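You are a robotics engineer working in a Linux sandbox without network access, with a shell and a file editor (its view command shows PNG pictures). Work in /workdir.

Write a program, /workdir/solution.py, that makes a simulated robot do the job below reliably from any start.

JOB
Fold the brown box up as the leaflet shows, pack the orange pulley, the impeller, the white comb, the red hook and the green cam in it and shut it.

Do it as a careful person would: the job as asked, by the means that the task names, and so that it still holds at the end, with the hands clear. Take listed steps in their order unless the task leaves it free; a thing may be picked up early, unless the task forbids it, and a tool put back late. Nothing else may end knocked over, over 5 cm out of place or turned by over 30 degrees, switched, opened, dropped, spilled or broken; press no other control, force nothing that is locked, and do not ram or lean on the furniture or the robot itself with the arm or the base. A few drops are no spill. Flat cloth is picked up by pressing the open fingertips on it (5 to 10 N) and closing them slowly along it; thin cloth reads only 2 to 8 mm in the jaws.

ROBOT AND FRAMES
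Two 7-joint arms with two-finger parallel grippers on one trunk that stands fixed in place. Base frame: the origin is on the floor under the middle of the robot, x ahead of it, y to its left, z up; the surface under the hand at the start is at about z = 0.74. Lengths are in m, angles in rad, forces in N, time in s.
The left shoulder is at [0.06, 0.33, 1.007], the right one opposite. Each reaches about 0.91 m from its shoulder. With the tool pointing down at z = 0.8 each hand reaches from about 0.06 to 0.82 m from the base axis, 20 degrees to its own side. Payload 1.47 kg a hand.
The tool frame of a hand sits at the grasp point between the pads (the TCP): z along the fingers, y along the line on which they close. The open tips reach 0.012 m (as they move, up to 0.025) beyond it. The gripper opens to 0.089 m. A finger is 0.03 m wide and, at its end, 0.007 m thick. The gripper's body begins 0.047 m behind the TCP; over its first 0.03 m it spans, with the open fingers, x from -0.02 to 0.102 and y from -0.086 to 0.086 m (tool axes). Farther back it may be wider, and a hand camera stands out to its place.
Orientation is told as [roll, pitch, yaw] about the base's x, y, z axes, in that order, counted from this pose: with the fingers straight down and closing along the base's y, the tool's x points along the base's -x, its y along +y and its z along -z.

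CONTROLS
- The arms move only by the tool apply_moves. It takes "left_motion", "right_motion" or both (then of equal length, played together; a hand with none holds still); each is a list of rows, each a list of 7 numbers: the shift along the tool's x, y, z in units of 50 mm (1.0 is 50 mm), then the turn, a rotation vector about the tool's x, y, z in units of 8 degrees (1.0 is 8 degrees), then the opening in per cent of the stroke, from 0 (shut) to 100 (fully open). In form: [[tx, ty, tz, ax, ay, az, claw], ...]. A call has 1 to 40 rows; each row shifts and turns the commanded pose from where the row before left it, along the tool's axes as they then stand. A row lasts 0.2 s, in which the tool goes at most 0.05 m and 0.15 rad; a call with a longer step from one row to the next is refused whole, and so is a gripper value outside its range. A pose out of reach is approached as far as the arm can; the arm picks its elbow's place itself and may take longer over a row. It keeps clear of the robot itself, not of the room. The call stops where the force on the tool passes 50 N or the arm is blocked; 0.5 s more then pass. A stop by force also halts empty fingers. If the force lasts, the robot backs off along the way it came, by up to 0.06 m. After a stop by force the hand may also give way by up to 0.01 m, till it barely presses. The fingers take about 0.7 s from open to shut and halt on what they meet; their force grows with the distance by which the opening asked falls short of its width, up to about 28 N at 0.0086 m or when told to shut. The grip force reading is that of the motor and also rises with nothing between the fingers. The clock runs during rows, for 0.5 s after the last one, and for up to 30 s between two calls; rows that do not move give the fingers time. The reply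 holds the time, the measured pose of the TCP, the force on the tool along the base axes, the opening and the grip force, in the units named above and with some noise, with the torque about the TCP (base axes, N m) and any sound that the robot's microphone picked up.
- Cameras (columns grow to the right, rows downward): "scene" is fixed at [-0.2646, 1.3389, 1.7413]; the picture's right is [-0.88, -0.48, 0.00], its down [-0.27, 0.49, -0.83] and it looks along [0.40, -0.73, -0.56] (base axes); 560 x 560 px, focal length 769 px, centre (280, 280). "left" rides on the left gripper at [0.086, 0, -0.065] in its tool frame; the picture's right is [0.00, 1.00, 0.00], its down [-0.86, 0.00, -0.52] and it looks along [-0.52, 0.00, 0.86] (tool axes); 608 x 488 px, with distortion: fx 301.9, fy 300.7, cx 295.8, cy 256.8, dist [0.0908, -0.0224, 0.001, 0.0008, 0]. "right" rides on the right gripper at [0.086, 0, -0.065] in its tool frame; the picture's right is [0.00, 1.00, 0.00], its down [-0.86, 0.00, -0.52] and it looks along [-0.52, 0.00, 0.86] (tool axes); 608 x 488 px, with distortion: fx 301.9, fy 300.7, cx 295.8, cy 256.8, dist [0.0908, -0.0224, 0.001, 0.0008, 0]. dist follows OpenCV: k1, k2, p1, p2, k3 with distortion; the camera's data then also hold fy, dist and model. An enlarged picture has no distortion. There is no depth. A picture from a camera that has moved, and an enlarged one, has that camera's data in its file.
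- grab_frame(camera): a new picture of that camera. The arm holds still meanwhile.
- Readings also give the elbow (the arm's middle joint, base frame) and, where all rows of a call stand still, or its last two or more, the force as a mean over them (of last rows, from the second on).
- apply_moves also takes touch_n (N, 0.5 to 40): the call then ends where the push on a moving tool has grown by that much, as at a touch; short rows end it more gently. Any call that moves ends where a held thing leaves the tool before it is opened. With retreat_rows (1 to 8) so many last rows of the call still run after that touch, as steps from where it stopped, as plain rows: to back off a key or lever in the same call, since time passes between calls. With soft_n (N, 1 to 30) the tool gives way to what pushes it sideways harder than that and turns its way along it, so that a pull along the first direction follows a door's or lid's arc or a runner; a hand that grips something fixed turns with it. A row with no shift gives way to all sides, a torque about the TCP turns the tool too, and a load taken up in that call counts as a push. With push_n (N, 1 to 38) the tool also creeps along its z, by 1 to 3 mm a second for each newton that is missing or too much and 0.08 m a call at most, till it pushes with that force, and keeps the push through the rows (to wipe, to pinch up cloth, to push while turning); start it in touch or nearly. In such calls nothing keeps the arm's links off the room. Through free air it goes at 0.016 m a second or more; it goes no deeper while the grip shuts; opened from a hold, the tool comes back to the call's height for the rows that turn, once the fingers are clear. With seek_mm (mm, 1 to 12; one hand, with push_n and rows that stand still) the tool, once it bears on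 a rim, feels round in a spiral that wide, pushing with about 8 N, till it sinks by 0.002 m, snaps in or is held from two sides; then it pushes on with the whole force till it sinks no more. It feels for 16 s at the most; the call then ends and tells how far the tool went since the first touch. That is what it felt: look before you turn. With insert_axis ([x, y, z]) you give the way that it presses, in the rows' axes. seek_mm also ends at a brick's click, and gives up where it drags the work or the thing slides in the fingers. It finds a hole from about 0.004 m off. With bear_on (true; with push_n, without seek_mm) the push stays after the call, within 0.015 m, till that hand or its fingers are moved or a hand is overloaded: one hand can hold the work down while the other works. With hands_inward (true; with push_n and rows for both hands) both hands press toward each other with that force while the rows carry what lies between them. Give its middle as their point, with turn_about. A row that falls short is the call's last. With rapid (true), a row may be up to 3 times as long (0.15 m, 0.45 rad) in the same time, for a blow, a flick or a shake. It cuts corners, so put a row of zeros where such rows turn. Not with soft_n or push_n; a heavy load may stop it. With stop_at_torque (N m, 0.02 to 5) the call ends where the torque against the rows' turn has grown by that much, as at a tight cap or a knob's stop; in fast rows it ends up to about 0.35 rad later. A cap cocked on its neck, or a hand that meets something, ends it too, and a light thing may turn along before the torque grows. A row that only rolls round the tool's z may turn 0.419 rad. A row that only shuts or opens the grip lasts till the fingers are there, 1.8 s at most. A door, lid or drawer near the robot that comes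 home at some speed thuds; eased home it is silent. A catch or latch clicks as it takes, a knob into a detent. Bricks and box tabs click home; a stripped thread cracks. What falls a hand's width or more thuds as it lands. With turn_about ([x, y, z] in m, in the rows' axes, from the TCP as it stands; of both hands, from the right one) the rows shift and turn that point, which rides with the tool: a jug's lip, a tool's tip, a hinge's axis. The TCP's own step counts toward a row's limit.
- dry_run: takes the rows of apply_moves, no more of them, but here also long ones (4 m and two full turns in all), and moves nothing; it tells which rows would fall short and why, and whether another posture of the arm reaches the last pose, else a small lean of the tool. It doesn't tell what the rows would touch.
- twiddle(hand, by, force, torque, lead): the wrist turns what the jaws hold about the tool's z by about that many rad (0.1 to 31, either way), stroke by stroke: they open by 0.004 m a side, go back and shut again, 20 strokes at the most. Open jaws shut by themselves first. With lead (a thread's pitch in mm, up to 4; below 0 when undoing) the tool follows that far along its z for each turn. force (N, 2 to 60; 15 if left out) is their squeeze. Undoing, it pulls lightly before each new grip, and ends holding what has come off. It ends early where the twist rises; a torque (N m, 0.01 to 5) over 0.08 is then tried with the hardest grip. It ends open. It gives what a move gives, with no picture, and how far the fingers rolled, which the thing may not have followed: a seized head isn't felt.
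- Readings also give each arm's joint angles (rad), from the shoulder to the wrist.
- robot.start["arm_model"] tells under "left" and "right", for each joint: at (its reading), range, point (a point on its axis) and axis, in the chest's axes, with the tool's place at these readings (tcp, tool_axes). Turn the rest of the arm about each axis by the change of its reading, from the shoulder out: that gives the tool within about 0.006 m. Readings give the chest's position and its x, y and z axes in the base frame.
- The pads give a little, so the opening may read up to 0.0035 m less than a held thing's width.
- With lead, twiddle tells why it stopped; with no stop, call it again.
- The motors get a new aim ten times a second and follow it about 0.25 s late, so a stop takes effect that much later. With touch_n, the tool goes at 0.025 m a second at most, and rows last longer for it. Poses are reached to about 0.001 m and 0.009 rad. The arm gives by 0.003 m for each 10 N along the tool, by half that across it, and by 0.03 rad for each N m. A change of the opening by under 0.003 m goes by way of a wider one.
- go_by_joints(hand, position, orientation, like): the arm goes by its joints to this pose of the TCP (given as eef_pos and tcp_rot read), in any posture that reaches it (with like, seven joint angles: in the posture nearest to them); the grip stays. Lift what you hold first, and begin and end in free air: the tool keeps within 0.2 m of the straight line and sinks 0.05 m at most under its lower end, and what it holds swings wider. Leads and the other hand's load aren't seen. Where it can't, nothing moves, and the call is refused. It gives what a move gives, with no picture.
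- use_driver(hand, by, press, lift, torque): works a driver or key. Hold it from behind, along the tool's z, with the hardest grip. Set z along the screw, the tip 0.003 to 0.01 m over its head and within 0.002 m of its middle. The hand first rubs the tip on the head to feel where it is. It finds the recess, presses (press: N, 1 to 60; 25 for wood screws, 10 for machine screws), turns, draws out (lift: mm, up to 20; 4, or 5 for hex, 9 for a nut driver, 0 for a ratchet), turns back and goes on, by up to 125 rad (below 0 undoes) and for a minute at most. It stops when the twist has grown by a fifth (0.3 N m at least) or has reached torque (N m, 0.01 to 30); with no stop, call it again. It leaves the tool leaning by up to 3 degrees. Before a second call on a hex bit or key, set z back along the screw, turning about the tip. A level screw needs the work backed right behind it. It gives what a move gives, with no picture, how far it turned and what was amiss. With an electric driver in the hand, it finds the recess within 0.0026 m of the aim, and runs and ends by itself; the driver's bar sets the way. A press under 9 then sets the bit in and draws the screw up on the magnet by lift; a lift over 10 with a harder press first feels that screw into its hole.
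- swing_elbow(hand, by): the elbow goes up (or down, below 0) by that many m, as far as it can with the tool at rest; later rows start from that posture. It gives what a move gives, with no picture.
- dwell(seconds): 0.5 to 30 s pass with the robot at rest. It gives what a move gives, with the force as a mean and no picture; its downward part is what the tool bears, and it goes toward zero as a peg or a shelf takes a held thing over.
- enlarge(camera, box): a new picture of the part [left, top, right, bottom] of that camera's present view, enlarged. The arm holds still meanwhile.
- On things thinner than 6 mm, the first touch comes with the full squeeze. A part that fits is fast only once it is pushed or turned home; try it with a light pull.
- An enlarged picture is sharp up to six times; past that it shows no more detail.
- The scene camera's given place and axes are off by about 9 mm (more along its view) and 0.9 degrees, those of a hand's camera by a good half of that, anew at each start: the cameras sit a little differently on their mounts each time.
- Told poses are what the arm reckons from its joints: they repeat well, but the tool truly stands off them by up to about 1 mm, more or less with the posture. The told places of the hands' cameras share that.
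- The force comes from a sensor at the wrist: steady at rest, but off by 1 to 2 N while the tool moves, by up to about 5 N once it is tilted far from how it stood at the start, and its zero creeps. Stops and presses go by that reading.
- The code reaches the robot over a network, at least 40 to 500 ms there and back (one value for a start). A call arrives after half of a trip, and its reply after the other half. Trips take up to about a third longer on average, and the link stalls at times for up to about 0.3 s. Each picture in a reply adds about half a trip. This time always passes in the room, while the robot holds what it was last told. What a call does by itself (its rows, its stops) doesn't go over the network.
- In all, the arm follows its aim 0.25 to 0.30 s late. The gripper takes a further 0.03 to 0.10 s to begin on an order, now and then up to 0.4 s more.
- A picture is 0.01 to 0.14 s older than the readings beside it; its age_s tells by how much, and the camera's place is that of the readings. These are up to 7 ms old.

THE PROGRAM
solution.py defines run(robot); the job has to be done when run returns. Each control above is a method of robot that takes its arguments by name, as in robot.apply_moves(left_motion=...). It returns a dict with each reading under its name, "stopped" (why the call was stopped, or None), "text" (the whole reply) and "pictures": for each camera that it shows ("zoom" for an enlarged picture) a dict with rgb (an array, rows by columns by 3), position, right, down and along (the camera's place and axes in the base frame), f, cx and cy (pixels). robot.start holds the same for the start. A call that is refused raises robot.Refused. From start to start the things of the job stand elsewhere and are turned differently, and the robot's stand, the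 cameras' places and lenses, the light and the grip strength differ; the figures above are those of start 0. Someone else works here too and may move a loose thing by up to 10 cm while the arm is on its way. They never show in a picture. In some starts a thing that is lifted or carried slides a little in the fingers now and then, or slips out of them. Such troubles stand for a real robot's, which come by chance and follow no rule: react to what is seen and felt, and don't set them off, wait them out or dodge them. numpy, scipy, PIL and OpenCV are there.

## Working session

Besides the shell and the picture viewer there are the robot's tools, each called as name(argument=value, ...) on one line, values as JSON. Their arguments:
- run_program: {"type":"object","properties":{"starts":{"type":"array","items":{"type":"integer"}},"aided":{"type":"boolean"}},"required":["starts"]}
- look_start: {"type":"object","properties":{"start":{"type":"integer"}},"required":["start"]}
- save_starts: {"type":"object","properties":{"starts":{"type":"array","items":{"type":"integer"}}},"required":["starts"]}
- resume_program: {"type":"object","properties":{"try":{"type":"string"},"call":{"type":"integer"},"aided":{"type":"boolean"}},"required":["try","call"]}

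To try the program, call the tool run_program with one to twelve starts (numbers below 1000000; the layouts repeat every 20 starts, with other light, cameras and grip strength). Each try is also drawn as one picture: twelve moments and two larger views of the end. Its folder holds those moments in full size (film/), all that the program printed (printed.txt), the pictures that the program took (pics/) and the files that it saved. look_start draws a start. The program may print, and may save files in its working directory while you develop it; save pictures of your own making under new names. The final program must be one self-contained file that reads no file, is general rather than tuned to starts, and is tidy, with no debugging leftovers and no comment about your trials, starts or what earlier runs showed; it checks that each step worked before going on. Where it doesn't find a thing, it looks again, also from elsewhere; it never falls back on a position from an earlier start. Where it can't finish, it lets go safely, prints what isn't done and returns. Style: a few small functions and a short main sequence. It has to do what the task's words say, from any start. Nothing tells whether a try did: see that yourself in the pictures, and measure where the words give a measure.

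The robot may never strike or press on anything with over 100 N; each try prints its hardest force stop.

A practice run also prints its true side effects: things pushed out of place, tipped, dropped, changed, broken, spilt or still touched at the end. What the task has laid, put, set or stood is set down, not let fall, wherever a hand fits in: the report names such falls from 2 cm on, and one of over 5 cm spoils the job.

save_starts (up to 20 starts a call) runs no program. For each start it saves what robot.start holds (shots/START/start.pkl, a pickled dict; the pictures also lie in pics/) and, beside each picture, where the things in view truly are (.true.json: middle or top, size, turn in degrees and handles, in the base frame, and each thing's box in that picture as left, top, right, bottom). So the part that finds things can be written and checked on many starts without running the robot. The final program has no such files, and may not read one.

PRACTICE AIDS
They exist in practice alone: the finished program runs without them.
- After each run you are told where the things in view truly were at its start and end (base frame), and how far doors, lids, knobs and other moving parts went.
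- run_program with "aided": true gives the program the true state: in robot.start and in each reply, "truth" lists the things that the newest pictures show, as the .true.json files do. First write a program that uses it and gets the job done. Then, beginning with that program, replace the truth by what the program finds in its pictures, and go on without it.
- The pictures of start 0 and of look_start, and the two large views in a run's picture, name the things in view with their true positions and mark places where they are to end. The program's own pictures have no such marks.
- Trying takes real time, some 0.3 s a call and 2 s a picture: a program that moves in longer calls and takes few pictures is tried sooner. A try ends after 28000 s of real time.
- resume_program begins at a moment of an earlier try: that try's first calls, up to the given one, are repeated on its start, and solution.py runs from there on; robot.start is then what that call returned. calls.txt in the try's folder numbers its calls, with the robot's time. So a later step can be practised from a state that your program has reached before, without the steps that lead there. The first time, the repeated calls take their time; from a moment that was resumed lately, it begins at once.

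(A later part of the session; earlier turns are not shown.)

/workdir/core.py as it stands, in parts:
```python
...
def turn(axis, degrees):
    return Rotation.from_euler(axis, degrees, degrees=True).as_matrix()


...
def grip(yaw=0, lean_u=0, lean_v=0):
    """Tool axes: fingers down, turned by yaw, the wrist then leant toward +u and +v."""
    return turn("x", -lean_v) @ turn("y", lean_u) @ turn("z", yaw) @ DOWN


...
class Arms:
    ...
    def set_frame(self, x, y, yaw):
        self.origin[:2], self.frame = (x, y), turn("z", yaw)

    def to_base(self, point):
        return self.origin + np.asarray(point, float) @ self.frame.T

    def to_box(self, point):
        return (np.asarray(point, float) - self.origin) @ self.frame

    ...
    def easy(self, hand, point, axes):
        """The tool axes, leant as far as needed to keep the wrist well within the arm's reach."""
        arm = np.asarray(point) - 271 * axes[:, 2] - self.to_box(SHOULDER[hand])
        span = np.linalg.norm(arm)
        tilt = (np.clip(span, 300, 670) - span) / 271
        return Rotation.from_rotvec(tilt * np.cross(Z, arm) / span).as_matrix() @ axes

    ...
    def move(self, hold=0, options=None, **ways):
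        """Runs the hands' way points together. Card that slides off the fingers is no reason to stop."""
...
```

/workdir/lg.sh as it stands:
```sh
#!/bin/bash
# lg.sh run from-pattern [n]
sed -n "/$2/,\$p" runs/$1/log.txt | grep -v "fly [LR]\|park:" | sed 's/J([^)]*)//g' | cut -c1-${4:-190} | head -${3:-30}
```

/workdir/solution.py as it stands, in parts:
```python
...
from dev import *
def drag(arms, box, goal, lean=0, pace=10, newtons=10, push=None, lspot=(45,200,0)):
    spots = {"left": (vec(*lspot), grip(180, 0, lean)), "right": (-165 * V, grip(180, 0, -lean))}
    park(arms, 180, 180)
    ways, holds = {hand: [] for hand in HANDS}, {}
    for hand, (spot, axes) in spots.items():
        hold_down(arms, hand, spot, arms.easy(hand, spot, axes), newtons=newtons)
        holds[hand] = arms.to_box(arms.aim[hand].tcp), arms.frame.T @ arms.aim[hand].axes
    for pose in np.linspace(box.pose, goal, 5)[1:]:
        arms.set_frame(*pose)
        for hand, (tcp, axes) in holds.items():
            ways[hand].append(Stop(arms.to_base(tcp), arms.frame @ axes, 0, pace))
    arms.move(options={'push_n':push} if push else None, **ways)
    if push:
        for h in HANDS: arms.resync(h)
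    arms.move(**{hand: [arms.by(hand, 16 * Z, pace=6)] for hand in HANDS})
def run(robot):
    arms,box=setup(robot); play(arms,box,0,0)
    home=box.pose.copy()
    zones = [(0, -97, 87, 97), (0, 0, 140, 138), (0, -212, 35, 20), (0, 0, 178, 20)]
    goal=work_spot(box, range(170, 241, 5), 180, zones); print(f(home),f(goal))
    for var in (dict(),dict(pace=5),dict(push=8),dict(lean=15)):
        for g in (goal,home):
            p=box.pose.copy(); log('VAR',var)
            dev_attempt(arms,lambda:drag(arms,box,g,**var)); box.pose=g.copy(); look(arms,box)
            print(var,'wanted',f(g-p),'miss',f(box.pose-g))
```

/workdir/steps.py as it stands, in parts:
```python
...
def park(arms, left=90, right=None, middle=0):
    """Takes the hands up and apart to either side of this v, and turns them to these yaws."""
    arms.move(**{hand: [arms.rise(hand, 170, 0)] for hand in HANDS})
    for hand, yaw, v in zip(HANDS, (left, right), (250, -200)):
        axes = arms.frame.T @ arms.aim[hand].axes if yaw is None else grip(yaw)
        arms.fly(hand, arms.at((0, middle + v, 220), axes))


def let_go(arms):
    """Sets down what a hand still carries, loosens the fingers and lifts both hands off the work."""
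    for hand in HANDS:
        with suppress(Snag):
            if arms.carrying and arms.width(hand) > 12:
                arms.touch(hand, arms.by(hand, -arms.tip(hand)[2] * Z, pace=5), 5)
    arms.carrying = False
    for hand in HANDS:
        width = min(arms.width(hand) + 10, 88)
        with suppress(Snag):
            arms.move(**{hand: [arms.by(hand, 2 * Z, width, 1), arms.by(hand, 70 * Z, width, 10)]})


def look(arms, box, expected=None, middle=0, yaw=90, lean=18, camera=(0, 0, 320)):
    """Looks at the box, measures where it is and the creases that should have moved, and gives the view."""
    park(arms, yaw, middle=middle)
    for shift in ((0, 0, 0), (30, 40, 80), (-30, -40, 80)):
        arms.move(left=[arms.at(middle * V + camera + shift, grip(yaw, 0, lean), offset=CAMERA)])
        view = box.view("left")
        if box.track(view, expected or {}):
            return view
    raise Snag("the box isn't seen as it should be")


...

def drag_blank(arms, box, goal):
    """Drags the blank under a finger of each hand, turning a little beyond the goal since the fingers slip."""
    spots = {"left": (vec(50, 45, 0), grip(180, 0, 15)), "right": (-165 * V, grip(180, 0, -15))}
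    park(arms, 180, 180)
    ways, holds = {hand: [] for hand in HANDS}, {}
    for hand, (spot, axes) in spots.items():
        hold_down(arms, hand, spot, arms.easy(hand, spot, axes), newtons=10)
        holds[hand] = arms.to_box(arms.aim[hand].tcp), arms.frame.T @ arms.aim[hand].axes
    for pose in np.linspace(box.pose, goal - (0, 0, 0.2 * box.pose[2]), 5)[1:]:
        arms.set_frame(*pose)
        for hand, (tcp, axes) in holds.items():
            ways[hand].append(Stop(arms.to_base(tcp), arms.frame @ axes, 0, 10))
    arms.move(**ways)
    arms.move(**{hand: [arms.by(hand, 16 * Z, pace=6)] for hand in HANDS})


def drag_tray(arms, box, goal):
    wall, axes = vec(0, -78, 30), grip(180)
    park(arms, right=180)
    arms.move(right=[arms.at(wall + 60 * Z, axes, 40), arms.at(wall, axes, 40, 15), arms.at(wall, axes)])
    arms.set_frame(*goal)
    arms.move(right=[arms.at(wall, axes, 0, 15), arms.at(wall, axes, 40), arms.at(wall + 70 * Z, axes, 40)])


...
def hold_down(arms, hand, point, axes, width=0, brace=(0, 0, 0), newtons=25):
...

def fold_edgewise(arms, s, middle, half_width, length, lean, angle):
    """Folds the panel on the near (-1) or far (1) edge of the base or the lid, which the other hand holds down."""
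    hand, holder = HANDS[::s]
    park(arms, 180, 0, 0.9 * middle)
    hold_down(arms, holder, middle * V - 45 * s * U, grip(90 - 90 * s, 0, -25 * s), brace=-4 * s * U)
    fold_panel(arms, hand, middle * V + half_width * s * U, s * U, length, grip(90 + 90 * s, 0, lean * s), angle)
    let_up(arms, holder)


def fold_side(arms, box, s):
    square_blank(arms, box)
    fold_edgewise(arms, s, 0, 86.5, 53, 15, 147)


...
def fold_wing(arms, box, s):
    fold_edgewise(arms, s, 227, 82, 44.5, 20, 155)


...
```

```bash
cd /workdir && grep -E "VAR|drag:14|hold_down:11[56]|bear" runs/072_start5/log.txt | cut -c1-330
```

```text
VAR {}
#18[40.9] hold_down:115 L(44.7 199.7 3.3) e(1 -1 3) F(-1 0 7) J(9 -1 5 159 1 22 28)
#20[45.1] hold_down:115 R(0.3 -165.2 3.1) e(2 0 4) F(-1 -0 8) J(28 14 3 138 -2 28 17)
#21[49.0] drag:14 L(43.4 200.3 3.4) e(-0 -0 3) F(-1 -5 12) J(-3 9 -4 145 2 26 -9) R(-1.1 -165.6 3.0) e(1 0 4) F(1 -4 10) J(42 22 3 124 -3 34 47)
VAR {}
#32[65.5] hold_down:115 L(44.9 200.3 3.5) e(2 0 4) F(-1 -1 8) J(-10 6 5 149 -1 25 -2)
#34[69.7] hold_down:115 R(0.4 -164.9 3.1) e(2 1 4) F(-1 -1 7) J(39 21 4 127 -3 32 43)
#35[73.5] drag:14 L(45.9 201.1 3.3) e(2 1 4) F(3 4 9) J(1 -1 13 159 -1 22 29) R(0.1 -164.2 3.1) e(1 2 4) F(-0 3 8) J(27 14 4 138 -2 28 17)
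VAR {'pace': 5}
#46[89.5] hold_down:115 L(45.3 199.8 3.4) e(2 -1 4) F(1 1 7) J(3 1 5 156 -0 23 20)
#48[93.7] hold_down:115 R(-0.3 -164.9 3.0) e(1 1 4) F(-1 -1 7) J(30 15 4 136 -2 29 24)
#49[99.1] drag:14 L(43.5 198.9 3.5) e(-0 -1 4) F(-2 -4 12) J(-7 9 -0 145 1 26 -8) R(-0.9 -166.2 2.9) e(1 -1 4) F(1 -4 9) J(41 22 4 125 -3 33 47)
VAR {'pace': 5}
#60[115.9] hold_down:115 L(45.5 200.0 3.4) e(2 0 4) F(0 1 8) J(-11 8 5 147 -2 25 -3)
#62[120.1] hold_down:115 R(-0.4 -165.1 3.0) e(1 1 4) F(-1 -1 7) J(41 21 2 126 -1 33 43)
#63[126.3] drag:14 L(47.4 200.3 3.4) e(4 0 4) F(4 3 10) J(1 -1 13 158 -1 22 30) R(-0.3 -164.6 2.9) e(1 2 4) F(0 4 8) J(29 14 2 138 -1 28 16)
VAR {'push': 8}
#74[142.3] hold_down:115 L(44.8 200.5 3.5) e(1 0 4) F(-0 2 8) J(3 1 5 155 -0 23 18)
#76[146.5] hold_down:115 R(0.8 -164.9 3.1) e(2 1 4) F(0 -1 7) J(29 15 5 136 -3 28 26)
#77[147.9] drag:14 L(2.4 121.2 3.6) e(0 0 0) F(-0 0 1) J(1 3 4 154 -0 24 13) R(12.7 -248.0 3.2) e(0 0 0) F(0 -0 1) J(31 16 5 134 -3 30 30) stopped in row 4 (left hand): the force on the tool passed its limit at 50 N (the readings are from after the stop); the commanded pose is now the measured one
SNAG #77 a move was cut short ['drag:14']
VAR {'push': 8}
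#89[169.5] hold_down:115 L(45.5 200.5 3.6) e(2 0 4) F(1 1 6) J(-0 3 6 154 -1 23 15)
#90[170.5] bear:170 L(45.5 200.6 3.5) e(2 -1 5) F(-0 -1 10) J(-0 3 6 154 -1 23 14)
#92[174.7] hold_down:115 R(0.4 -165.2 3.2) e(2 1 4) F(-0 0 5) J(33 16 3 135 -1 29 28)
#93[175.7] bear:170 R(0.3 -165.2 3.1) e(3 1 6) F(-1 -0 11) J(33 16 3 135 -1 29 28)
#94[177.9] drag:14 L(45.9 202.0 3.4) e(3 1 5) F(1 4 9) J(4 -1 9 159 0 22 29) R(-0.5 -164.7 3.1) e(2 1 6) F(-0 3 6) J(28 14 3 138 -1 28 16)
VAR {'lean': 15}
#105[194.2] hold_down:115 L(46.0 199.3 3.8) e(2 -1 4) F(-1 0 10) J(21 -1 -12 159 41 21 -17)
#107[198.4] hold_down:115 R(0.8 -164.9 3.6) e(2 0 4) F(-1 -1 9) J(25 14 3 140 33 27 -15)
#108[200.1] drag:14 L(-3.9 111.5 4.5) e(0 0 0) F(-0 1 2) J(18 2 -15 155 38 25 -23) R(16.2 -257.6 4.3) e(0 0 0) F(0 0 1) J(28 14 3 139 32 25 -7) stopped in row 6 (right hand): the force on the tool passed its limit at 50 N (the readings are from after the stop); the commanded pose is now the measured one
SNAG #108 a move was cut short ['drag:14']
VAR {'lean': 15}
#120[221.5] hold_down:115 L(45.6 199.4 3.9) e(2 -1 4) F(-1 -1 9) J(13 1 -10 156 41 23 -23)
#122[225.7] hold_down:115 R(-0.3 -165.6 3.6) e(1 0 4) F(-1 -1 8) J(28 14 3 139 32 25 -9)
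#123[227.9] drag:14 L(47.5 200.8 3.9) e(4 0 4) F(3 3 9) J(17 -2 -6 161 44 18 -15) R(-0.2 -163.6 3.6) e(1 2 4) F(0 3 10) J(24 13 2 140 32 28 -17)
```

View /workdir/runs/072_start5/film.png

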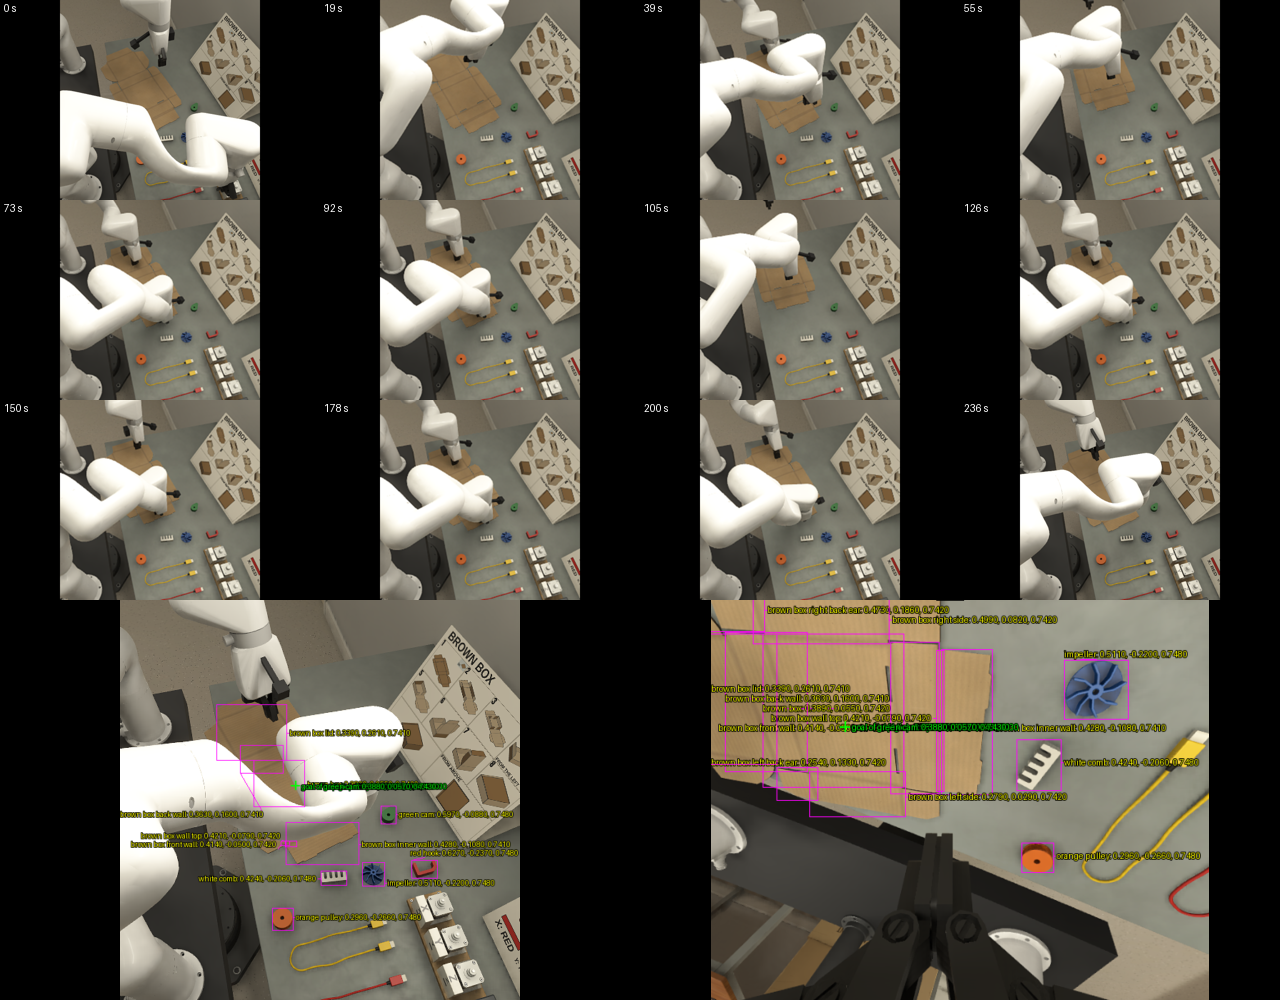

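```bash
cd /workdir && python3 - <<'E'
s=open('solution.py').read()
s=s.replace("for var in (dict(),dict(pace=5),dict(push=8),dict(lean=15)):","for var in (dict(lean=15,pace=4,newtons=22),dict(lean=15,pace=2,newtons=22),dict(lean=15,pace=2,newtons=10),dict(lean=15,pace=4,newtons=5),dict(lean=25,pace=4,newtons=14)):")
s=s.replace("lspot=(45,200,0)","lspot=(20,215,0)")
open('solution.py','w').write(s)
E
```

```text
(no output)
```

run_program(starts=[5,3], aided=true)

```text
start 5: the program ran to its end; ended at 369 s after 167 calls; force stops 1, the hardest at 50 N; side effects: none; picture: runs/073_start5/film.png
truly, at the start (base frame, m): brown box middle [0.384, 0.047, 0.741], turned 15.0 degrees; orange pulley middle [0.296, -0.266, 0.748], turned 58.0 degrees; brown box inside top [0.383, 0.049, 0.743], turned 15.0 degrees; impeller middle [0.511, -0.22, 0.748], turned -35.0 degrees; white comb middle [0.424, -0.206, 0.748], turned -9.0 degrees; red hook middle [0.627, -0.237, 0.748], turned 1.0 degrees; green cam middle [0.597, -0.088, 0.748], turned 41.0 degrees; red plug middle [0.483, -0.441, 0.745], turned -90.0 degrees; brown box right side middle [0.493, 0.076, 0.741], turned to -0.0 degrees (shut 90.0, open 0.0); red plug middle [0.483, -0.489, 0.745], turned -90.0 degrees; yellow plug middle [0.483, -0.374, 0.745], turned -90.0 degrees; yellow plug middle [0.483, -0.326, 0.745], turned -90.0 degrees; brown box right front ear middle [0.521, -0.028, 0.741], turned to -0.0 degrees (shut 90.0, open 0.0); brown box right back ear middle [0.465, 0.18, 0.741], turned to 0.0 degrees (shut 90.0, open 0.0); brown box front wall middle [0.412, -0.057, 0.741], turned to -0.0 degrees (shut 90.0, open 0.0); red lead middle [0.374, -0.465, 0.743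]
truly, at the end (base frame, m): brown box middle [0.394, 0.086, 0.741], turned 10.0 degrees; orange pulley middle [0.296, -0.266, 0.748], turned 58.0 degrees; brown box inside top [0.394, 0.087, 0.743], turned 10.0 degrees; impeller middle [0.511, -0.22, 0.748], turned -35.0 degrees; white comb middle [0.424, -0.206, 0.748], turned -9.0 degrees; red hook middle [0.627, -0.237, 0.748], turned 1.0 degrees; green cam middle [0.597, -0.088, 0.748], turned 41.0 degrees; brown box back wall middle [0.375, 0.192, 0.741], turned to -0.0 degrees (shut 90.0, open 0.0); brown box left side middle [0.283, 0.066, 0.742], turned to 0.0 degrees (shut 90.0, open 0.0); brown box inner wall middle [0.424, -0.079, 0.742], turned to -0.0 degrees (shut 90.0, open 0.0); brown box left back ear middle [0.264, 0.172, 0.742], turned to 0.0 degrees (shut 90.0, open 0.0); brown box wall top middle [0.418, -0.05, 0.742], turned to -0.0 degrees (shut 90.0, open 0.0); brown box front wall middle [0.413, -0.021, 0.742], turned to 0.0 degrees (shut 90.0, open 0.0); brown box right side middle [0.506, 0.105, 0.742], turned to 0.0 degrees (shut 90.0, open 0.0); brown box right back ear middle [0.487, 0.211, 0.742], turned to 0.0 degrees (shut 90.0, open 0.0); brown box left front ear middle [0.302, -0.04, 0.742], turned to 0.0 degrees (shut 90.0, open 0.0)
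truly, parts that move: brown box right side turns from 90 (shut) to 0 (open) degrees: -0 at the start, -0 to -0 on the way, 0 at the end; brown box right front ear turns from 90 (shut) to 0 (open) degrees: -0 at the start, -0 to -0 on the way, 0 at the end; brown box right back ear turns from 90 (shut) to 0 (open) degrees: 0 at the start, 0 to 0 on the way, 0 at the end; brown box front wall turns from 90 (shut) to 0 (open) degrees: -0 at the start, -0 to -0 on the way, 0 at the end; brown box back wall turns from 90 (shut) to 0 (open) degrees: -0 at the start, -0.1 to -0 on the way, -0 at the end; brown box wall top turns from 90 (shut) to 0 (open) degrees: -0 at the start, -0.3 to -0 on the way, -0 at the end; brown box inner wall turns from 90 (shut) to 0 (open) degrees: -0 at the start, -0 to 0.4 on the way, -0 at the end; brown box left side turns from 90 (shut) to 0 (open) degrees: -0 at the start, -0 to -0 on the way, 0 at the end
(384 46 15) (405 180 0)
{'lean': 15, 'pace': 4, 'newtons': 22} wanted (21 134 -15) miss (-4 -9 2)
{'lean': 15, 'pace': 4, 'newtons': 22} wanted (-17 -124 14) miss (-1 21 -2)
{'lean': 15, 'pace': 2, 'newtons': 22} wanted (22 113 -13) miss (-1 -4 1)
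{'lean': 15, 'pace': 2, 'newtons': 22} wanted (-20 -130 14) miss (-2 13 -2)
{'lean': 15, 'pace': 2, 'newtons': 10} wanted (23 120 -14) miss (-1 -11 2)
{'lean': 15, 'pace': 2, 'newtons': 10} wanted (-20 -122 13) miss (8 27 -4)
{'lean': 15, 'pace': 4, 'newtons': 5} wanted (14 107 -11) miss (-0 -18 2)
{'lean': 15, 'pace': 4, 'newtons': 5} wanted (-21 -116 13) miss (9 28 -5)
{'lean': 25, 'pace': 4, 'newtons': 14} wanted (12 106 -11) miss (-0 -17 1)
#160[356.3] drag:14 L(32.4 226.1 5.1) e(0 0 0) F(-1 -0 2) J(1 -5 0 164 62 28 -43) R(1.4 -154.6 4.4) e(0 0 0) F(-0 -1 2) J(24 15 -1 138 52 34 -37) stopped in row 35 (left hand): the force on the tool passed its limit at 50 N (the readings are from after the stop); the commanded pose is now the measured one
SNAG #160 a move was cut short ['drag:14']
{'lean': 25, 'pace': 4, 'newtons': 14} wanted (-21 -116 14) miss (9 37 -5)

start 3: the program ran to its end; ended at 394 s after 170 calls; force stops 1, the hardest at 50 N; side effects: none; picture: runs/073_start3/film.png
truly, at the start (base frame, m): brown box middle [0.453, 0.187, 0.741], turned -35.0 degrees; orange pulley middle [0.31, -0.036, 0.748], turned 169.0 degrees; brown box inside top [0.454, 0.189, 0.743], turned -35.0 degrees; impeller middle [0.592, -0.048, 0.748], turned -154.0 degrees; white comb middle [0.404, -0.088, 0.748], turned -32.0 degrees; red hook middle [0.522, -0.156, 0.748], turned -174.0 degrees; green cam middle [0.616, 0.067, 0.748], turned 45.0 degrees; yellow plug middle [0.484, -0.226, 0.745], turned -90.0 degrees; yellow lead middle [0.374, -0.25, 0.743]; yellow plug middle [0.484, -0.274, 0.745], turned -90.0 degrees; brown box left side middle [0.36, 0.251, 0.741], turned to -0.0 degrees (shut 90.0, open 0.0); brown box left back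 ear middle [0.421, 0.34, 0.741], turned to 0.0 degrees (shut 90.0, open 0.0); brown box right front ear middle [0.485, 0.035, 0.741], turned to -0.0 degrees (shut 90.0, open 0.0); brown box back wall middle [0.514, 0.276, 0.741], turned to -0.0 degrees (shut 90.0, open 0.0); brown box left front ear middle [0.299, 0.163, 0.741], turned to -0.0 degrees (shut 90.0, open 0.0); brown box front wall middle [0.391, 0.098, 0.741], turned to -0.0 degrees (shut 90.0, open 0.0)
truly, at the end (base frame, m): brown box middle [0.446, 0.189, 0.742], turned -28.0 degrees; orange pulley middle [0.31, -0.036, 0.748], turned 169.0 degrees; brown box inside top [0.447, 0.191, 0.743], turned -28.0 degrees; impeller middle [0.592, -0.048, 0.748], turned -154.0 degrees; white comb middle [0.404, -0.088, 0.748], turned -32.0 degrees; red hook middle [0.522, -0.156, 0.748], turned -174.0 degrees; green cam middle [0.616, 0.067, 0.748], turned 45.0 degrees; brown box back wall middle [0.496, 0.285, 0.741], turned to 0.0 degrees (shut 90.0, open 0.0); brown box inner wall middle [0.367, 0.041, 0.742], turned to 0.1 degrees (shut 90.0, open 0.0); brown box wall top middle [0.381, 0.067, 0.742], turned to -0.1 degrees (shut 90.0, open 0.0); brown box right back ear middle [0.596, 0.231, 0.742], turned to 0.0 degrees (shut 90.0, open 0.0); brown box right side middle [0.546, 0.136, 0.742], turned to 0.0 degrees (shut 90.0, open 0.0); brown box front wall middle [0.395, 0.094, 0.742], turned to -0.0 degrees (shut 90.0, open 0.0); brown box left back ear middle [0.396, 0.337, 0.742], turned to 0.0 degrees (shut 90.0, open 0.0); brown box left side middle [0.346, 0.242, 0.742], turned to 0.0 degrees (shut 90.0, open 0.0); brown box lid middle [0.545, 0.376, 0.741], turned to 0.0 degrees (shut 90.0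, open 0.0)
truly, parts that move: brown box left side turns from 90 (shut) to 0 (open) degrees: -0 at the start, -0 to -0 on the way, 0 at the end; brown box left back ear turns from 90 (shut) to 0 (open) degrees: 0 at the start, 0 to 0 on the way, 0 at the end; brown box right front ear turns from 90 (shut) to 0 (open) degrees: -0 at the start, -0 to -0 on the way, 0 at the end; brown box back wall turns from 90 (shut) to 0 (open) degrees: -0 at the start, -0 to -0 on the way, 0 at the end; brown box left front ear turns from 90 (shut) to 0 (open) degrees: -0 at the start, -0 to -0 on the way, 0 at the end; brown box front wall turns from 90 (shut) to 0 (open) degrees: -0 at the start, -0 to -0 on the way, -0 at the end; brown box wall top turns from 90 (shut) to 0 (open) degrees: -0 at the start, -0.4 to -0 on the way, -0.1 at the end; brown box inner wall turns from 90 (shut) to 0 (open) degrees: -0 at the start, -0 to 0.5 on the way, 0.1 at the end
(453 187 -35) (404 190 0)
#23[51.7] drag:14 L(74.8 207.5 4.1) e(0 0 0) F(-1 1 2) J(-30 17 14 134 17 36 -40) R(-14.8 -161.0 4.2) e(0 0 0) F(0 -2 3) J(13 21 31 137 -2 12 50) stopped in row 37 (left hand): the force on the tool passed its limit at 50 N (the readings are from after the stop); the commanded pose is now the measured one
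SNAG #23 a move was cut short ['drag:14']
{'lean': 15, 'pace': 4, 'newtons': 22} wanted (-49 3 35) miss (28 1 -17)
{'lean': 15, 'pace': 4, 'newtons': 22} wanted (21 -4 -18) miss (-4 2 3)
{'lean': 15, 'pace': 2, 'newtons': 22} wanted (-45 1 32) miss (5 -2 -4)
{'lean': 15, 'pace': 2, 'newtons': 22} wanted (44 -0 -31) miss (-3 2 2)
{'lean': 15, 'pace': 2, 'newtons': 10} wanted (-46 1 32) miss (21 4 -11)
{'lean': 15, 'pace': 2, 'newtons': 10} wanted (29 -7 -24) miss (-1 2 5)
{'lean': 15, 'pace': 4, 'newtons': 5} wanted (-48 1 30) miss (26 3 -13)
{'lean': 15, 'pace': 4, 'newtons': 5} wanted (23 -6 -22) miss (-5 5 7)
{'lean': 25, 'pace': 4, 'newtons': 14} wanted (-44 -2 28) miss (21 2 -10)
{'lean': 25, 'pace': 4, 'newtons': 14} wanted (28 -4 -25) miss (-6 2 7)
```

```bash
cd /workdir && python3 - <<'E'
s=open('steps.py').read()
old=s[s.index("def drag_blank"):s.index("def drag_tray")]
new='''def drag_blank(arms, box, goal):
    """Drags the blank under a finger of each hand: slowly and firmly, or the fingers would slip on it."""
    spots = {"left": (215 * V, grip(180, 0, 10)), "right": (-165 * V, grip(180, 0, -10))}
    park(arms, 180, 180)
    ways, holds = {hand: [] for hand in HANDS}, {}
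    for hand, (spot, axes) in spots.items():
        hold_down(arms, hand, spot, arms.easy(hand, spot, axes), newtons=22)
        holds[hand] = arms.to_box(arms.aim[hand].tcp), arms.frame.T @ arms.aim[hand].axes
    for pose in np.linspace(box.pose, goal + 0.08 * (goal - box.pose), 5)[1:]:
        arms.set_frame(*pose)
        for hand, (tcp, axes) in holds.items():
            ways[hand].append(Stop(arms.to_base(tcp), arms.frame @ axes, 0, 1.6))
    arms.move(**ways)
    arms.move(**{hand: [arms.by(hand, 25 * Z, pace=6)] for hand in HANDS})


'''
open('steps.py','w').write(s.replace(old,new))
E
sed -n '/STEP 6/,$p' runs/070_start1/log.txt | cut -c1-330 | head -60
```

```text
STEP 6 #133 t367 fold the back wall
#134[368.8] park:7 L(-1.8 54.3 208.2) e(-1 0 -1) F(-0 0 -1) J(-10 -32 6 146 23 69 -103) R(0.1 -200.5 220.0) e(1 0 0) F(-0 0 -0) J(48 -1 -0 115 0 66 47)
#135[370.2] fly L(-0 250 220) e(-0 0 0) J(-23 -26 -1 139 -0 67 -113)
#136[371.1] fly R(0 -201 220) e(0 -1 0) J(48 -1 -0 115 0 66 47)
#137[374.6] drag_tray:100 R(-0.2 -77.1 28.9) e(-0 1 -1) F(0 0 -0) w9.6 J(53 31 4 105 -3 44 57)
#138[377.6] drag_tray:102 R(-0.4 -78.6 99.9) e(-0 -1 -0) F(0 -0 -1) w40.3 J(46 10 3 123 -1 47 50)
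#139[378.7] park:7 L(-6.6 354.2 220.4) e(0 -0 0) F(-1 0 -0) J(-23 -26 -1 139 -1 67 -113) R(-0.2 -78.2 169.2) e(-0 -0 -1) F(0 -0 -1) J(46 5 4 117 -0 58 50)
#140[380.0] fly L(-0 250 220) e(-0 -0 -0) J(-5 -31 -1 143 -1 68 -96)
#141[382.1] fly R(0 -199 220) e(0 1 0) J(40 -14 -1 129 -0 65 38)
#142[384.0] look:30 L(0.1 54.9 208.8) e(0 1 0) F(-0 0 -0) J(9 -28 6 145 23 61 -86)
   FIT #143 1.00 [373.9 121.5   0.3]  | true (0 1 2) 0 0 fw90 iw99 lbe88 ls89 rbe85 rfe90 rs89 wt80
#144[386.3] park:7 L(1.4 48.3 209.0) e(0 1 0) F(-0 0 -0) J(10 -28 6 145 23 61 -86) R(-0.0 -206.8 220.1) e(-0 -2 -0) F(0 -0 -0) J(40 -14 -2 129 -0 65 38)
#145[388.8] fly L(-0 250 220) e(-0 -0 0) J(-8 -31 0 143 0 69 -7)
#146[391.5] fly R(-1 -200 220) e(-1 -0 0) J(34 -14 4 128 1 65 127)
#147[394.2] hold_down:112 L(-7.6 108.5 13.4) e(0 0 -1) F(0 0 0) J(13 1 -14 156 61 41 -55)
#148[396.2] hold_down:115 L(-7.9 108.4 4.0) e(3 1 8) F(-3 2 21) J(12 4 -13 156 65 41 -58)
#149[397.4] bear:170 L(-7.9 108.4 3.9) e(6 2 10) F(-0 4 26) J(12 4 -13 156 65 41 -59)
#150[400.3] press_edge:134 R(-0.1 -106.2 4.8) e(-0 -1 -1) F(-0 0 -0) J(42 19 6 129 -3 32 140)
#151[402.8] press_edge:136 R(0.5 -98.4 0.3) e(2 -6 -1) F(-0 -10 2) J(42 21 6 128 -3 32 141)
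#153[413.5] fold_back:274 R(-0.3 70.9 164.4) e(1 0 5) F(-0 -5 7) J(52 29 9 84 -5 67 152)
#154[417.4] fold_back:275 R(0.2 -69.7 145.6) e(0 1 -0) F(-0 0 0) J(44 8 7 116 -1 55 141)
#155[419.7] let_up:122 L(-8.8 108.4 94.5) e(-1 0 1) F(-0 0 -0) J(9 -17 -13 158 43 49 -35)
#156[420.9] park:7 L(-8.0 108.1 169.8) e(-0 -0 0) F(-0 0 -0) J(6 -28 -11 154 34 61 -23) R(0.4 -69.1 170.8) e(0 2 0) F(0 -0 -1) J(44 7 7 114 -1 59 141)
#157[423.6] fly L(-0 370 220) e(-0 0 -0) J(-25 -24 -2 137 -1 67 -117)
#158[424.8] fly R(0 -81 221) e(0 -0 1) J(43 3 7 111 -1 67 140)
#159[426.8] look:30 L(1.0 173.9 208.7) e(1 -0 -0) F(-0 0 -0) J(-13 -30 5 145 22 69 -107)
   FIT #160 1.00 [374.  121.7   0.3] base39 back39 | true (0 17 52) 0 38 fw90 iw99 lbe87 lfe90 ls89 rbe84 rfe90 rs89 wt80
STEP 7 #160 t427 fold the near wing
#161[428.4] park:7 L(0.5 174.0 208.4) e(0 -0 -0) F(-1 0 -0) J(-13 -30 5 145 22 69 -107) R(-0.3 -80.4 220.4) e(-0 0 -1) F(0 0 0) J(43 3 7 111 -1 67 140)
#162[430.7] fly L(0 455 220) e(0 0 0) J(-37 -14 -1 129 -0 65 -38)
#163[436.7] fly R(0 5 220) e(0 0 -0) J(39 17 19 94 -6 70 -121)
#164[439.8] hold_down:112 L(44.2 225.7 13.5) e(-1 -1 -0) F(-0 -0 0) J(-22 7 7 145 37 41 -46)
#165[441.9] hold_down:115 L(45.2 227.1 3.5) e(5 1 9) F(2 -1 17) J(-22 9 7 145 39 39 -48)
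#166[443.3] bear:170 L(45.2 227.1 3.4) e(7 2 12) F(3 -1 23) J(-22 9 7 146 39 38 -49)
#167[445.6] press_edge:134 R(-141.7 217.1 93.4) e(0 0 0) F(-0 0 0) J(58 38 20 91 -11 35 -100) right hand out of reach, approached as far as the arm can: row 8 (row 8: the arm would meet the other arm; short by 0.017 m and 0.017 rad)
SNAG #167 a move was cut short ['fold_wing:285', 'fold_edgewise:166', 'fold_panel:153', 'lift_edge:145', 'press_edge:134']
#168[447.6] let_go:23 L(43.7 228.8 2.2) e(0 0 0) F(-1 -1 1) w7.5 J(-22 9 7 146 39 39 -49) stopped in row 1 (left hand): the force on the tool passed its limit at 50 N (the readings are from after the stop); the commanded pose is now the measured one
#169[449.9] let_go:23 R(-141.4 217.4 119.7) e(0 0 0) F(0 -0 0) w9.9 J(58 36 21 90 -10 38 -100) right hand out of reach, approached as far as the arm can: row 5 (row 5: the arm would meet the other arm; short by 0.005 m and 0.0 rad)
#170[451.6] park:7 L(44.1 228.5 35.5) e(0 0 0) F(-0 0 0) w7.3 J(-17 3 1 146 36 44 -45) R(-141.2 216.8 129.4) e(0 0 0) F(-0 0 0) w6.5 J(57 35 21 90 -10 39 -101) stopped in row 2 (left hand): the arm was blocked (arm near the other arm); the commanded pose is now the measured one
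SNAG #170 a move was cut short ['achieve:482', 'checked:70', 'wing_stands:289', 'look:28', 'park:7']
#171[454.3] let_go:23 L(43.1 228.6 105.1) e(-1 0 -0) F(-0 -0 0) w17.2 J(-18 -8 -0 144 30 55 -37)
#172[455.9] let_go:23 R(-141.2 216.9 129.0) e(0 0 0) F(-0 0 -0) w16.1 J(57 35 21 90 -10 39 -101) right hand out of reach, approached as far as the arm can: row 3 (row 3: the arm would meet the other arm; short by 0.01 m and 0.0 rad)
```

```bash
cd /workdir && python3 - <<'E'
s=open('steps.py').read()
old=s[s.index("    for hand in HANDS:\n        width = min(arms.width(hand) + 10, 88)"):s.index("def look(")]
new='''    for hand, aside in zip(HANDS, (60, -60)):
        width = min(arms.width(hand) + 10, 88) * (arms.width(hand) > 3)
        way = [((0, 0, 2), 1), ((0, 0, 90), 10), ((0, aside, 120), 20)]
        with suppress(Snag):
            arms.move(**{hand: [arms.by(hand, shift, width, pace) for shift, pace in way]})


'''
s=s.replace(old,new)
s=s.replace("def fold_edgewise(arms, s, middle, half_width, length, lean, angle):","def fold_edgewise(arms, s, middle, half_width, length, axes, angle):")
s=s.replace("s * U, length, grip(90 + 90 * s, 0, lean * s), angle)","s * U, length, turn(\"z\", 90 + 90 * s) @ axes, angle)")
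s=s.replace("fold_edgewise(arms, s, 0, 86.5, 53, 15, 147)","fold_edgewise(arms, s, 0, 86.5, 53, grip(0, 0, -15), 147)")
s=s.replace("fold_edgewise(arms, s, 227, 82, 44.5, 20, 155)","fold_edgewise(arms, s, 227, 82, 44.5, turn(\"z\", 35) @ grip(0, 0, -20), 155)")
open('steps.py','w').write(s)
E
python3 -c "
from steps import *
print(np.abs(turn('z',180)@grip(0,0,-15)-grip(180,0,15)).max())"
grep -n "#3[23][0-9]\[\|#3[23][0-9] " runs/070_start8/log.txt | sed 's/J([^)]*)//g' | cut -c1-260; ./lg.sh 070_start16 "STEP 12" 30 260
```

```text
3.169619151431765e-17
328:#320[728.6] park:7 L(-0.3 75.0 208.8) e(-1 1 -0) F(-0 -0 -0)  R(0.4 -179.7 220.1) e(0 0 -0) F(-0 -1 -0) 
329:#321[729.9] fly L(-1 301 220) e(-1 1 0) 
330:#322[731.0] fly R(0 -150 220) e(0 -0 -0) 
331:#323[732.4] hover:373 R(-0.0 -150.2 231.8) e(-0 0 0) F(-0 -1 -0) w87.9 
332:#324[733.9] fly R(133 -206 123) e(0 -0 -0) 
333:   PARTS #325 camm0(-1 1 3) impellerm1(-3 -0 4)
334:#326[741.7] fly R(133 -203 123) e(0 -0 -0) 
335:#327[743.4] pick:387 R(133.5 -203.6 28.4) e(0 -1 0) F(-1 -1 0) w49.9 
336:#328[745.0] pick:388 R(133.0 -203.4 2.9) e(-0 -0 -0) F(-0 -1 -0) w49.9 
337:#329[746.2] pick:390 R(133.0 -203.5 3.4) e(-0 -0 0) F(-0 -1 -0) w31.6 
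338:#330[748.0] pick:394 R(133.2 -202.8 93.7) e(0 0 1) F(-0 -1 -0) w31.6 
339:#331[754.4] fly R(37 31 92) e(1 -0 -1) 
340:#332[756.4] set_down:406 R(34.9 32.0 33.3) e(-1 1 3) F(-2 -1 5) w31.6 
341:#333[757.6] set_down:407 R(35.4 31.3 28.3) e(0 0 0) F(-1 -1 1) w31.6  stopped in row 3 (right hand): the force on the tool changed by as much as was asked; the commanded pose now lies on the row's line, as far along as the tool got
342:SNAG #333 the green cam doesn't get down into the box ['set_down:409']
343:#334[758.7] let_go:18 R(35.4 31.2 28.3) e(0 0 0) F(-0 -1 0) w31.6  stopped in row 2 (right hand): the force on the tool changed by as much as was asked; the commanded pose now lies on the row's line, as far along as the tool got
344:#335[761.1] let_go:23 L(0.0 299.8 289.5) e(-0 -0 0) F(-0 -0 -0) w9.9 
345:#336[763.6] let_go:23 R(35.1 30.7 99.1) e(-0 -0 0) F(-0 -1 -0) w41.5 
346:#337[764.8] park:7 L(0.0 299.9 289.9) e(-0 -0 -0) F(-0 -0 0)  R(35.6 30.5 169.9) e(0 -1 0) F(-0 -1 -0) 
347:#338[765.8] fly L(-0 270 220) e(-0 -0 -0) 
348:#339[767.6] fly R(-0 -180 220) e(-0 -0 0) 
STEP 12 #452 t1138 shut the lid
#456[1153.8] shut_lid:436 L(0.7 322.6 66.7) e(1 0 0) F(-0 -0 1) w60.5  R(1.9 -113.5 33.3) e(2 0 -0) F(-0 0 0) 
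#457[1158.1] shut_lid:438 L(0.3 72.6 73.9) e(0 1 0) F(-0 3 2) w60.8  R(1.5 -98.4 33.7) e(1 -2 0) F(-0 -3 1) 
#458[1160.6] shut_lid:440 L(0.1 54.9 59.7) e(0 1 0) F(-0 2 2) w59.5 
#459[1165.2] shut_lid:441 R(1.2 -87.3 59.7) e(1 -0 -0) F(-0 -1 -1) 
#460[1166.7] shut_lid:442 L(1.7 50.3 56.4) e(2 -1 3) F(0 1 7) w61.4 
#462[1171.9] shut_lid:443 R(0.2 -98.5 35.9) e(0 -1 -1) F(-0 -3 0) 
#463[1175.9] shut_lid:444 L(2.5 52.2 48.3) e(2 2 5) F(-1 5 10) w62.7 
#464[1180.3] shut_lid:445 L(0.4 81.3 164.8) e(0 1 0) F(0 0 -1) w67.8 
#465[1183.9] shut_lid:446 R(0.6 -118.9 144.6) e(1 0 -0) F(-0 1 0) 
#469[1191.2] look:30 L(-0.7 133.6 225.9) e(-1 -1 0) F(0 -0 -0) 
   FIT #470 1.00 [459.3  88.4  -8.3] back122 lid90 flap90 | true (-0 1 1) -8 0 bw88 fw90 iw98 lbe90 l94 lf86 rbe90 rfe90 wt81
```

```bash
cd /workdir && sed -n '/STEP 11/,$p' runs/070_start8/log.txt | grep -E "FIT|PARTS|set_down|SNAG|pick:39[04]" | sed 's/J([^)]*)//g' | cut -c1-200; sed -n '/STEP 10/,$p' runs/070_start16/log.txt | grep -E "FIT|STEP" | cut -c1-160 | tail -8; ls runs/070_start8/pics | grep png | tail -12 | tr '\n' ' '
```

```text
   PARTS #262 hookm2(-2 2 -3) camm1(-1 -1 -17)
#266[647.3] pick:390 R(46.1 -222.5 2.5) e(-1 -0 -0) F(-0 -1 -0) w49.6 
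#267[649.0] pick:394 R(45.3 -222.5 92.5) e(-1 -0 -0) F(-1 -1 -0) w49.6 
#269[652.3] set_down:406 R(-52.2 -17.9 29.5) e(-0 -1 -1) F(-0 -1 -0) w49.6 
#270[654.5] set_down:407 R(-52.0 -17.3 3.3) e(0 0 0) F(-0 -1 -0) w49.6  stopped in row 6 (right hand): the force on the tool changed by as much as was asked; the commanded pose now lies on the row's l
#271[655.7] set_down:411 R(-52.3 -17.6 4.6) e(-0 -0 -0) F(-0 -1 -0) w58.3 
#272[657.5] set_down:412 R(-51.9 -17.3 104.7) e(0 -0 -0) F(-0 -1 -1) w58.3 
   FIT #277 1.00 [455.7  82.9   0. ]  | true (-2 0 1) 0 0 bw38 lbe85 llw95 lf64 rbe85 rlw95 rs89 wt81
   PARTS #277 hookm1(-0 0 -3)
   PARTS #283 combm1(-2 1 0) pulleym1(-2 0 43)
#287[677.5] pick:390 R(-97.1 -287.7 2.5) e(-0 -1 -1) F(-0 -1 -0) w22.0 
#288[679.1] pick:394 R(-97.7 -286.9 93.1) e(-1 0 0) F(-0 -1 -0) w22.0 
#290[683.4] set_down:406 R(-39.7 35.2 29.9) e(0 0 -0) F(-1 -1 -0) w22.0 
#291[685.5] set_down:407 R(-40.0 35.9 5.0) e(0 0 0) F(-0 -1 0) w22.0  stopped in row 6 (right hand): the force on the tool changed by as much as was asked; the commanded pose now lies on the row's lin
#292[686.7] set_down:411 R(-40.3 35.5 5.1) e(-0 -0 -0) F(-0 -1 -0) w31.3 
#293[688.4] set_down:412 R(-39.8 35.0 105.4) e(0 -1 0) F(-0 -1 -1) w31.3 
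   FIT #298 1.00 [455.8  82.8   0.1]  | true (-2 0 1) 0 0 bw38 lbe85 llw95 lf64 rbe85 rlw95 rs89 wt81
   PARTS #298 hookm1(0 -1 0) combm1(1 1 0)
   PARTS #304 pulleym1(-2 0 43) camm2(-2 -2 -22)
#308[709.8] pick:390 R(-25.5 -158.0 2.7) e(0 0 -0) F(-0 -1 -0) w41.2 
#309[711.5] pick:394 R(-25.1 -158.1 92.9) e(1 0 -0) F(-0 -1 -1) w41.2 
#311[715.0] set_down:406 R(47.0 -21.5 29.6) e(-0 -1 -0) F(-0 -1 -0) w41.2 
#312[717.0] set_down:407 R(47.0 -21.5 5.2) e(0 0 0) F(-0 -1 0) w41.2  stopped in row 6 (right hand): the force on the tool changed by as much as was asked; the commanded pose now lies on the row's lin
#313[718.3] set_down:411 R(47.0 -21.5 6.3) e(0 0 0) F(-0 -1 -0) w49.9 
#314[719.9] set_down:412 R(45.8 -22.0 105.6) e(-1 -0 -1) F(-1 -1 -1) w49.9 
   FIT #319 1.00 [455.5  82.6   0. ]  | true (-1 0 1) 0 0 bw38 lbe85 llw95 lf64 rbe85 rlw95 rs89 wt81
   PARTS #319 hookm1(-1 -1 0) combm1(1 0 0) pulleym3(2 -0 -19)
   PARTS #325 camm0(-1 1 3) impellerm1(-3 -0 4)
#329[746.2] pick:390 R(133.0 -203.5 3.4) e(-0 -0 0) F(-0 -1 -0) w31.6 
#330[748.0] pick:394 R(133.2 -202.8 93.7) e(0 0 1) F(-0 -1 -0) w31.6 
#332[756.4] set_down:406 R(34.9 32.0 33.3) e(-1 1 3) F(-2 -1 5) w31.6 
#333[757.6] set_down:407 R(35.4 31.3 28.3) e(0 0 0) F(-1 -1 1) w31.6  stopped in row 3 (right hand): the force on the tool changed by as much as was asked; the commanded pose now lies on the row's lin
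SNAG #333 the green cam doesn't get down into the box ['set_down:409']
   FIT #341 0.14 [462.1  74.3   5.9]  | true (-31 31 1) -2 0 bw36 lbe85 llw95 lf64 rbe85 rlw95 rs89 wt82
   FIT #341 0.92 [425.1 113.3  -1.9]  | true (-1 1 1) -2 0 bw36 lbe85 llw95 lf64 rbe85 rlw95 rs89 wt82
   PARTS #341 hookm1(0 0 1) combm2(2 0 1) pulleym3(2 -1 1)
   PARTS #347 impellerm0(-3 1 -38)
#351[785.0] pick:390 R(259.7 -199.7 2.4) e(0 -0 -1) F(-0 -1 -1) w48.1 
#352[786.7] pick:394 R(259.5 -198.7 91.6) e(-0 0 -2) F(0 -1 -0) w48.1 
#354[791.8] set_down:406 R(-4.5 -17.1 30.1) e(-1 1 0) F(0 -1 -1) w48.1 
#355[794.0] set_down:407 R(-4.9 -17.2 3.1) e(0 0 0) F(0 -1 0) w48.1  stopped in row 6 (right hand): the force on the tool changed by as much as was asked; the commanded pose now lies on the row's line
#356[795.2] set_down:411 R(-4.9 -17.2 4.6) e(0 0 0) F(-0 -1 -0) w56.8 
#357[797.0] set_down:412 R(-5.1 -17.1 105.0) e(-0 0 0) F(-0 -1 -1) w56.8 
   FIT #362 0.86 [424.9 113.3  -1.6]  | true (-1 1 1) -2 0 bw36 lbe85 llw95 lf64 rbe85 rlw95 rs89 wt82
   PARTS #362 hookm1(0 0 1) combm3(2 0 -1) pulleym2(2 -1 -44) impellerm1(1 0 -24)
   FIT #367 0.87 [424.7 113.5  -1.6]  | true (-1 1 1) -2 0 bw36 lbe85 llw95 ls89 lf64 rbe85 rlw95 wt82
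   PARTS #367 hookm2(-1 1 -4) combm2(2 0 1) pulleym3(2 -1 1) impellerm1(1 0 -22)
   FIT #385 1.00 [424.7 115.2  -1.6] back117 lid90 flap90 | true (0 -0 1) -2 0 bw89 fw90 iw97 lbe90 lfe90 l94 lf86 rbe90 wt82
   FIT #384 0.13 [516.2  35.3   5.6]  | true (-47 37 1) -8 0 bw36 lbe86 llw94 lf64 rbe85 rlw97 rs89 wt80
   FIT #384 0.91 [458.   88.6  -7.9]  | true (-0 1 1) -8 0 bw36 lbe86 llw94 lf64 rbe85 rlw97 rs89 wt80
   FIT #405 0.89 [457.7  88.7  -7.8]  | true (0 1 1) -8 0 bw36 lbe86 llw94 ls89 lf64 rbe85 rlw97 wt80
   FIT #426 0.90 [458.2  88.5  -7.8]  | true (-0 1 1) -8 0 bw36 lbe86 llw94 ls89 lf64 rbe85 rlw97 wt80
   FIT #447 0.94 [458.   88.7  -8.2]  | true (-0 1 1) -8 0 bw36 lbe86 llw94 ls89 lf64 rbe85 rlw97 wt80
   FIT #452 0.97 [458.3  88.5  -8.1]  | true (-0 1 1) -8 0 bw36 lbe86 llw94 ls89 lf64 rbe85 rlw97 wt80
STEP 12 #452 t1138 shut the lid
   FIT #470 1.00 [459.3  88.4  -8.3] back122 lid90 flap90 | true (-0 1 1) -8 0 bw88 fw90 iw98 lbe90 l94 lf86 rbe90 rfe90 wt81
308_right.png 323_left.png 330_right.png 345_left.png 352_right.png 367_left.png 373_right.png 390_left.png 396_right.png 412_left.png 417_left.png 436_left.png 
```

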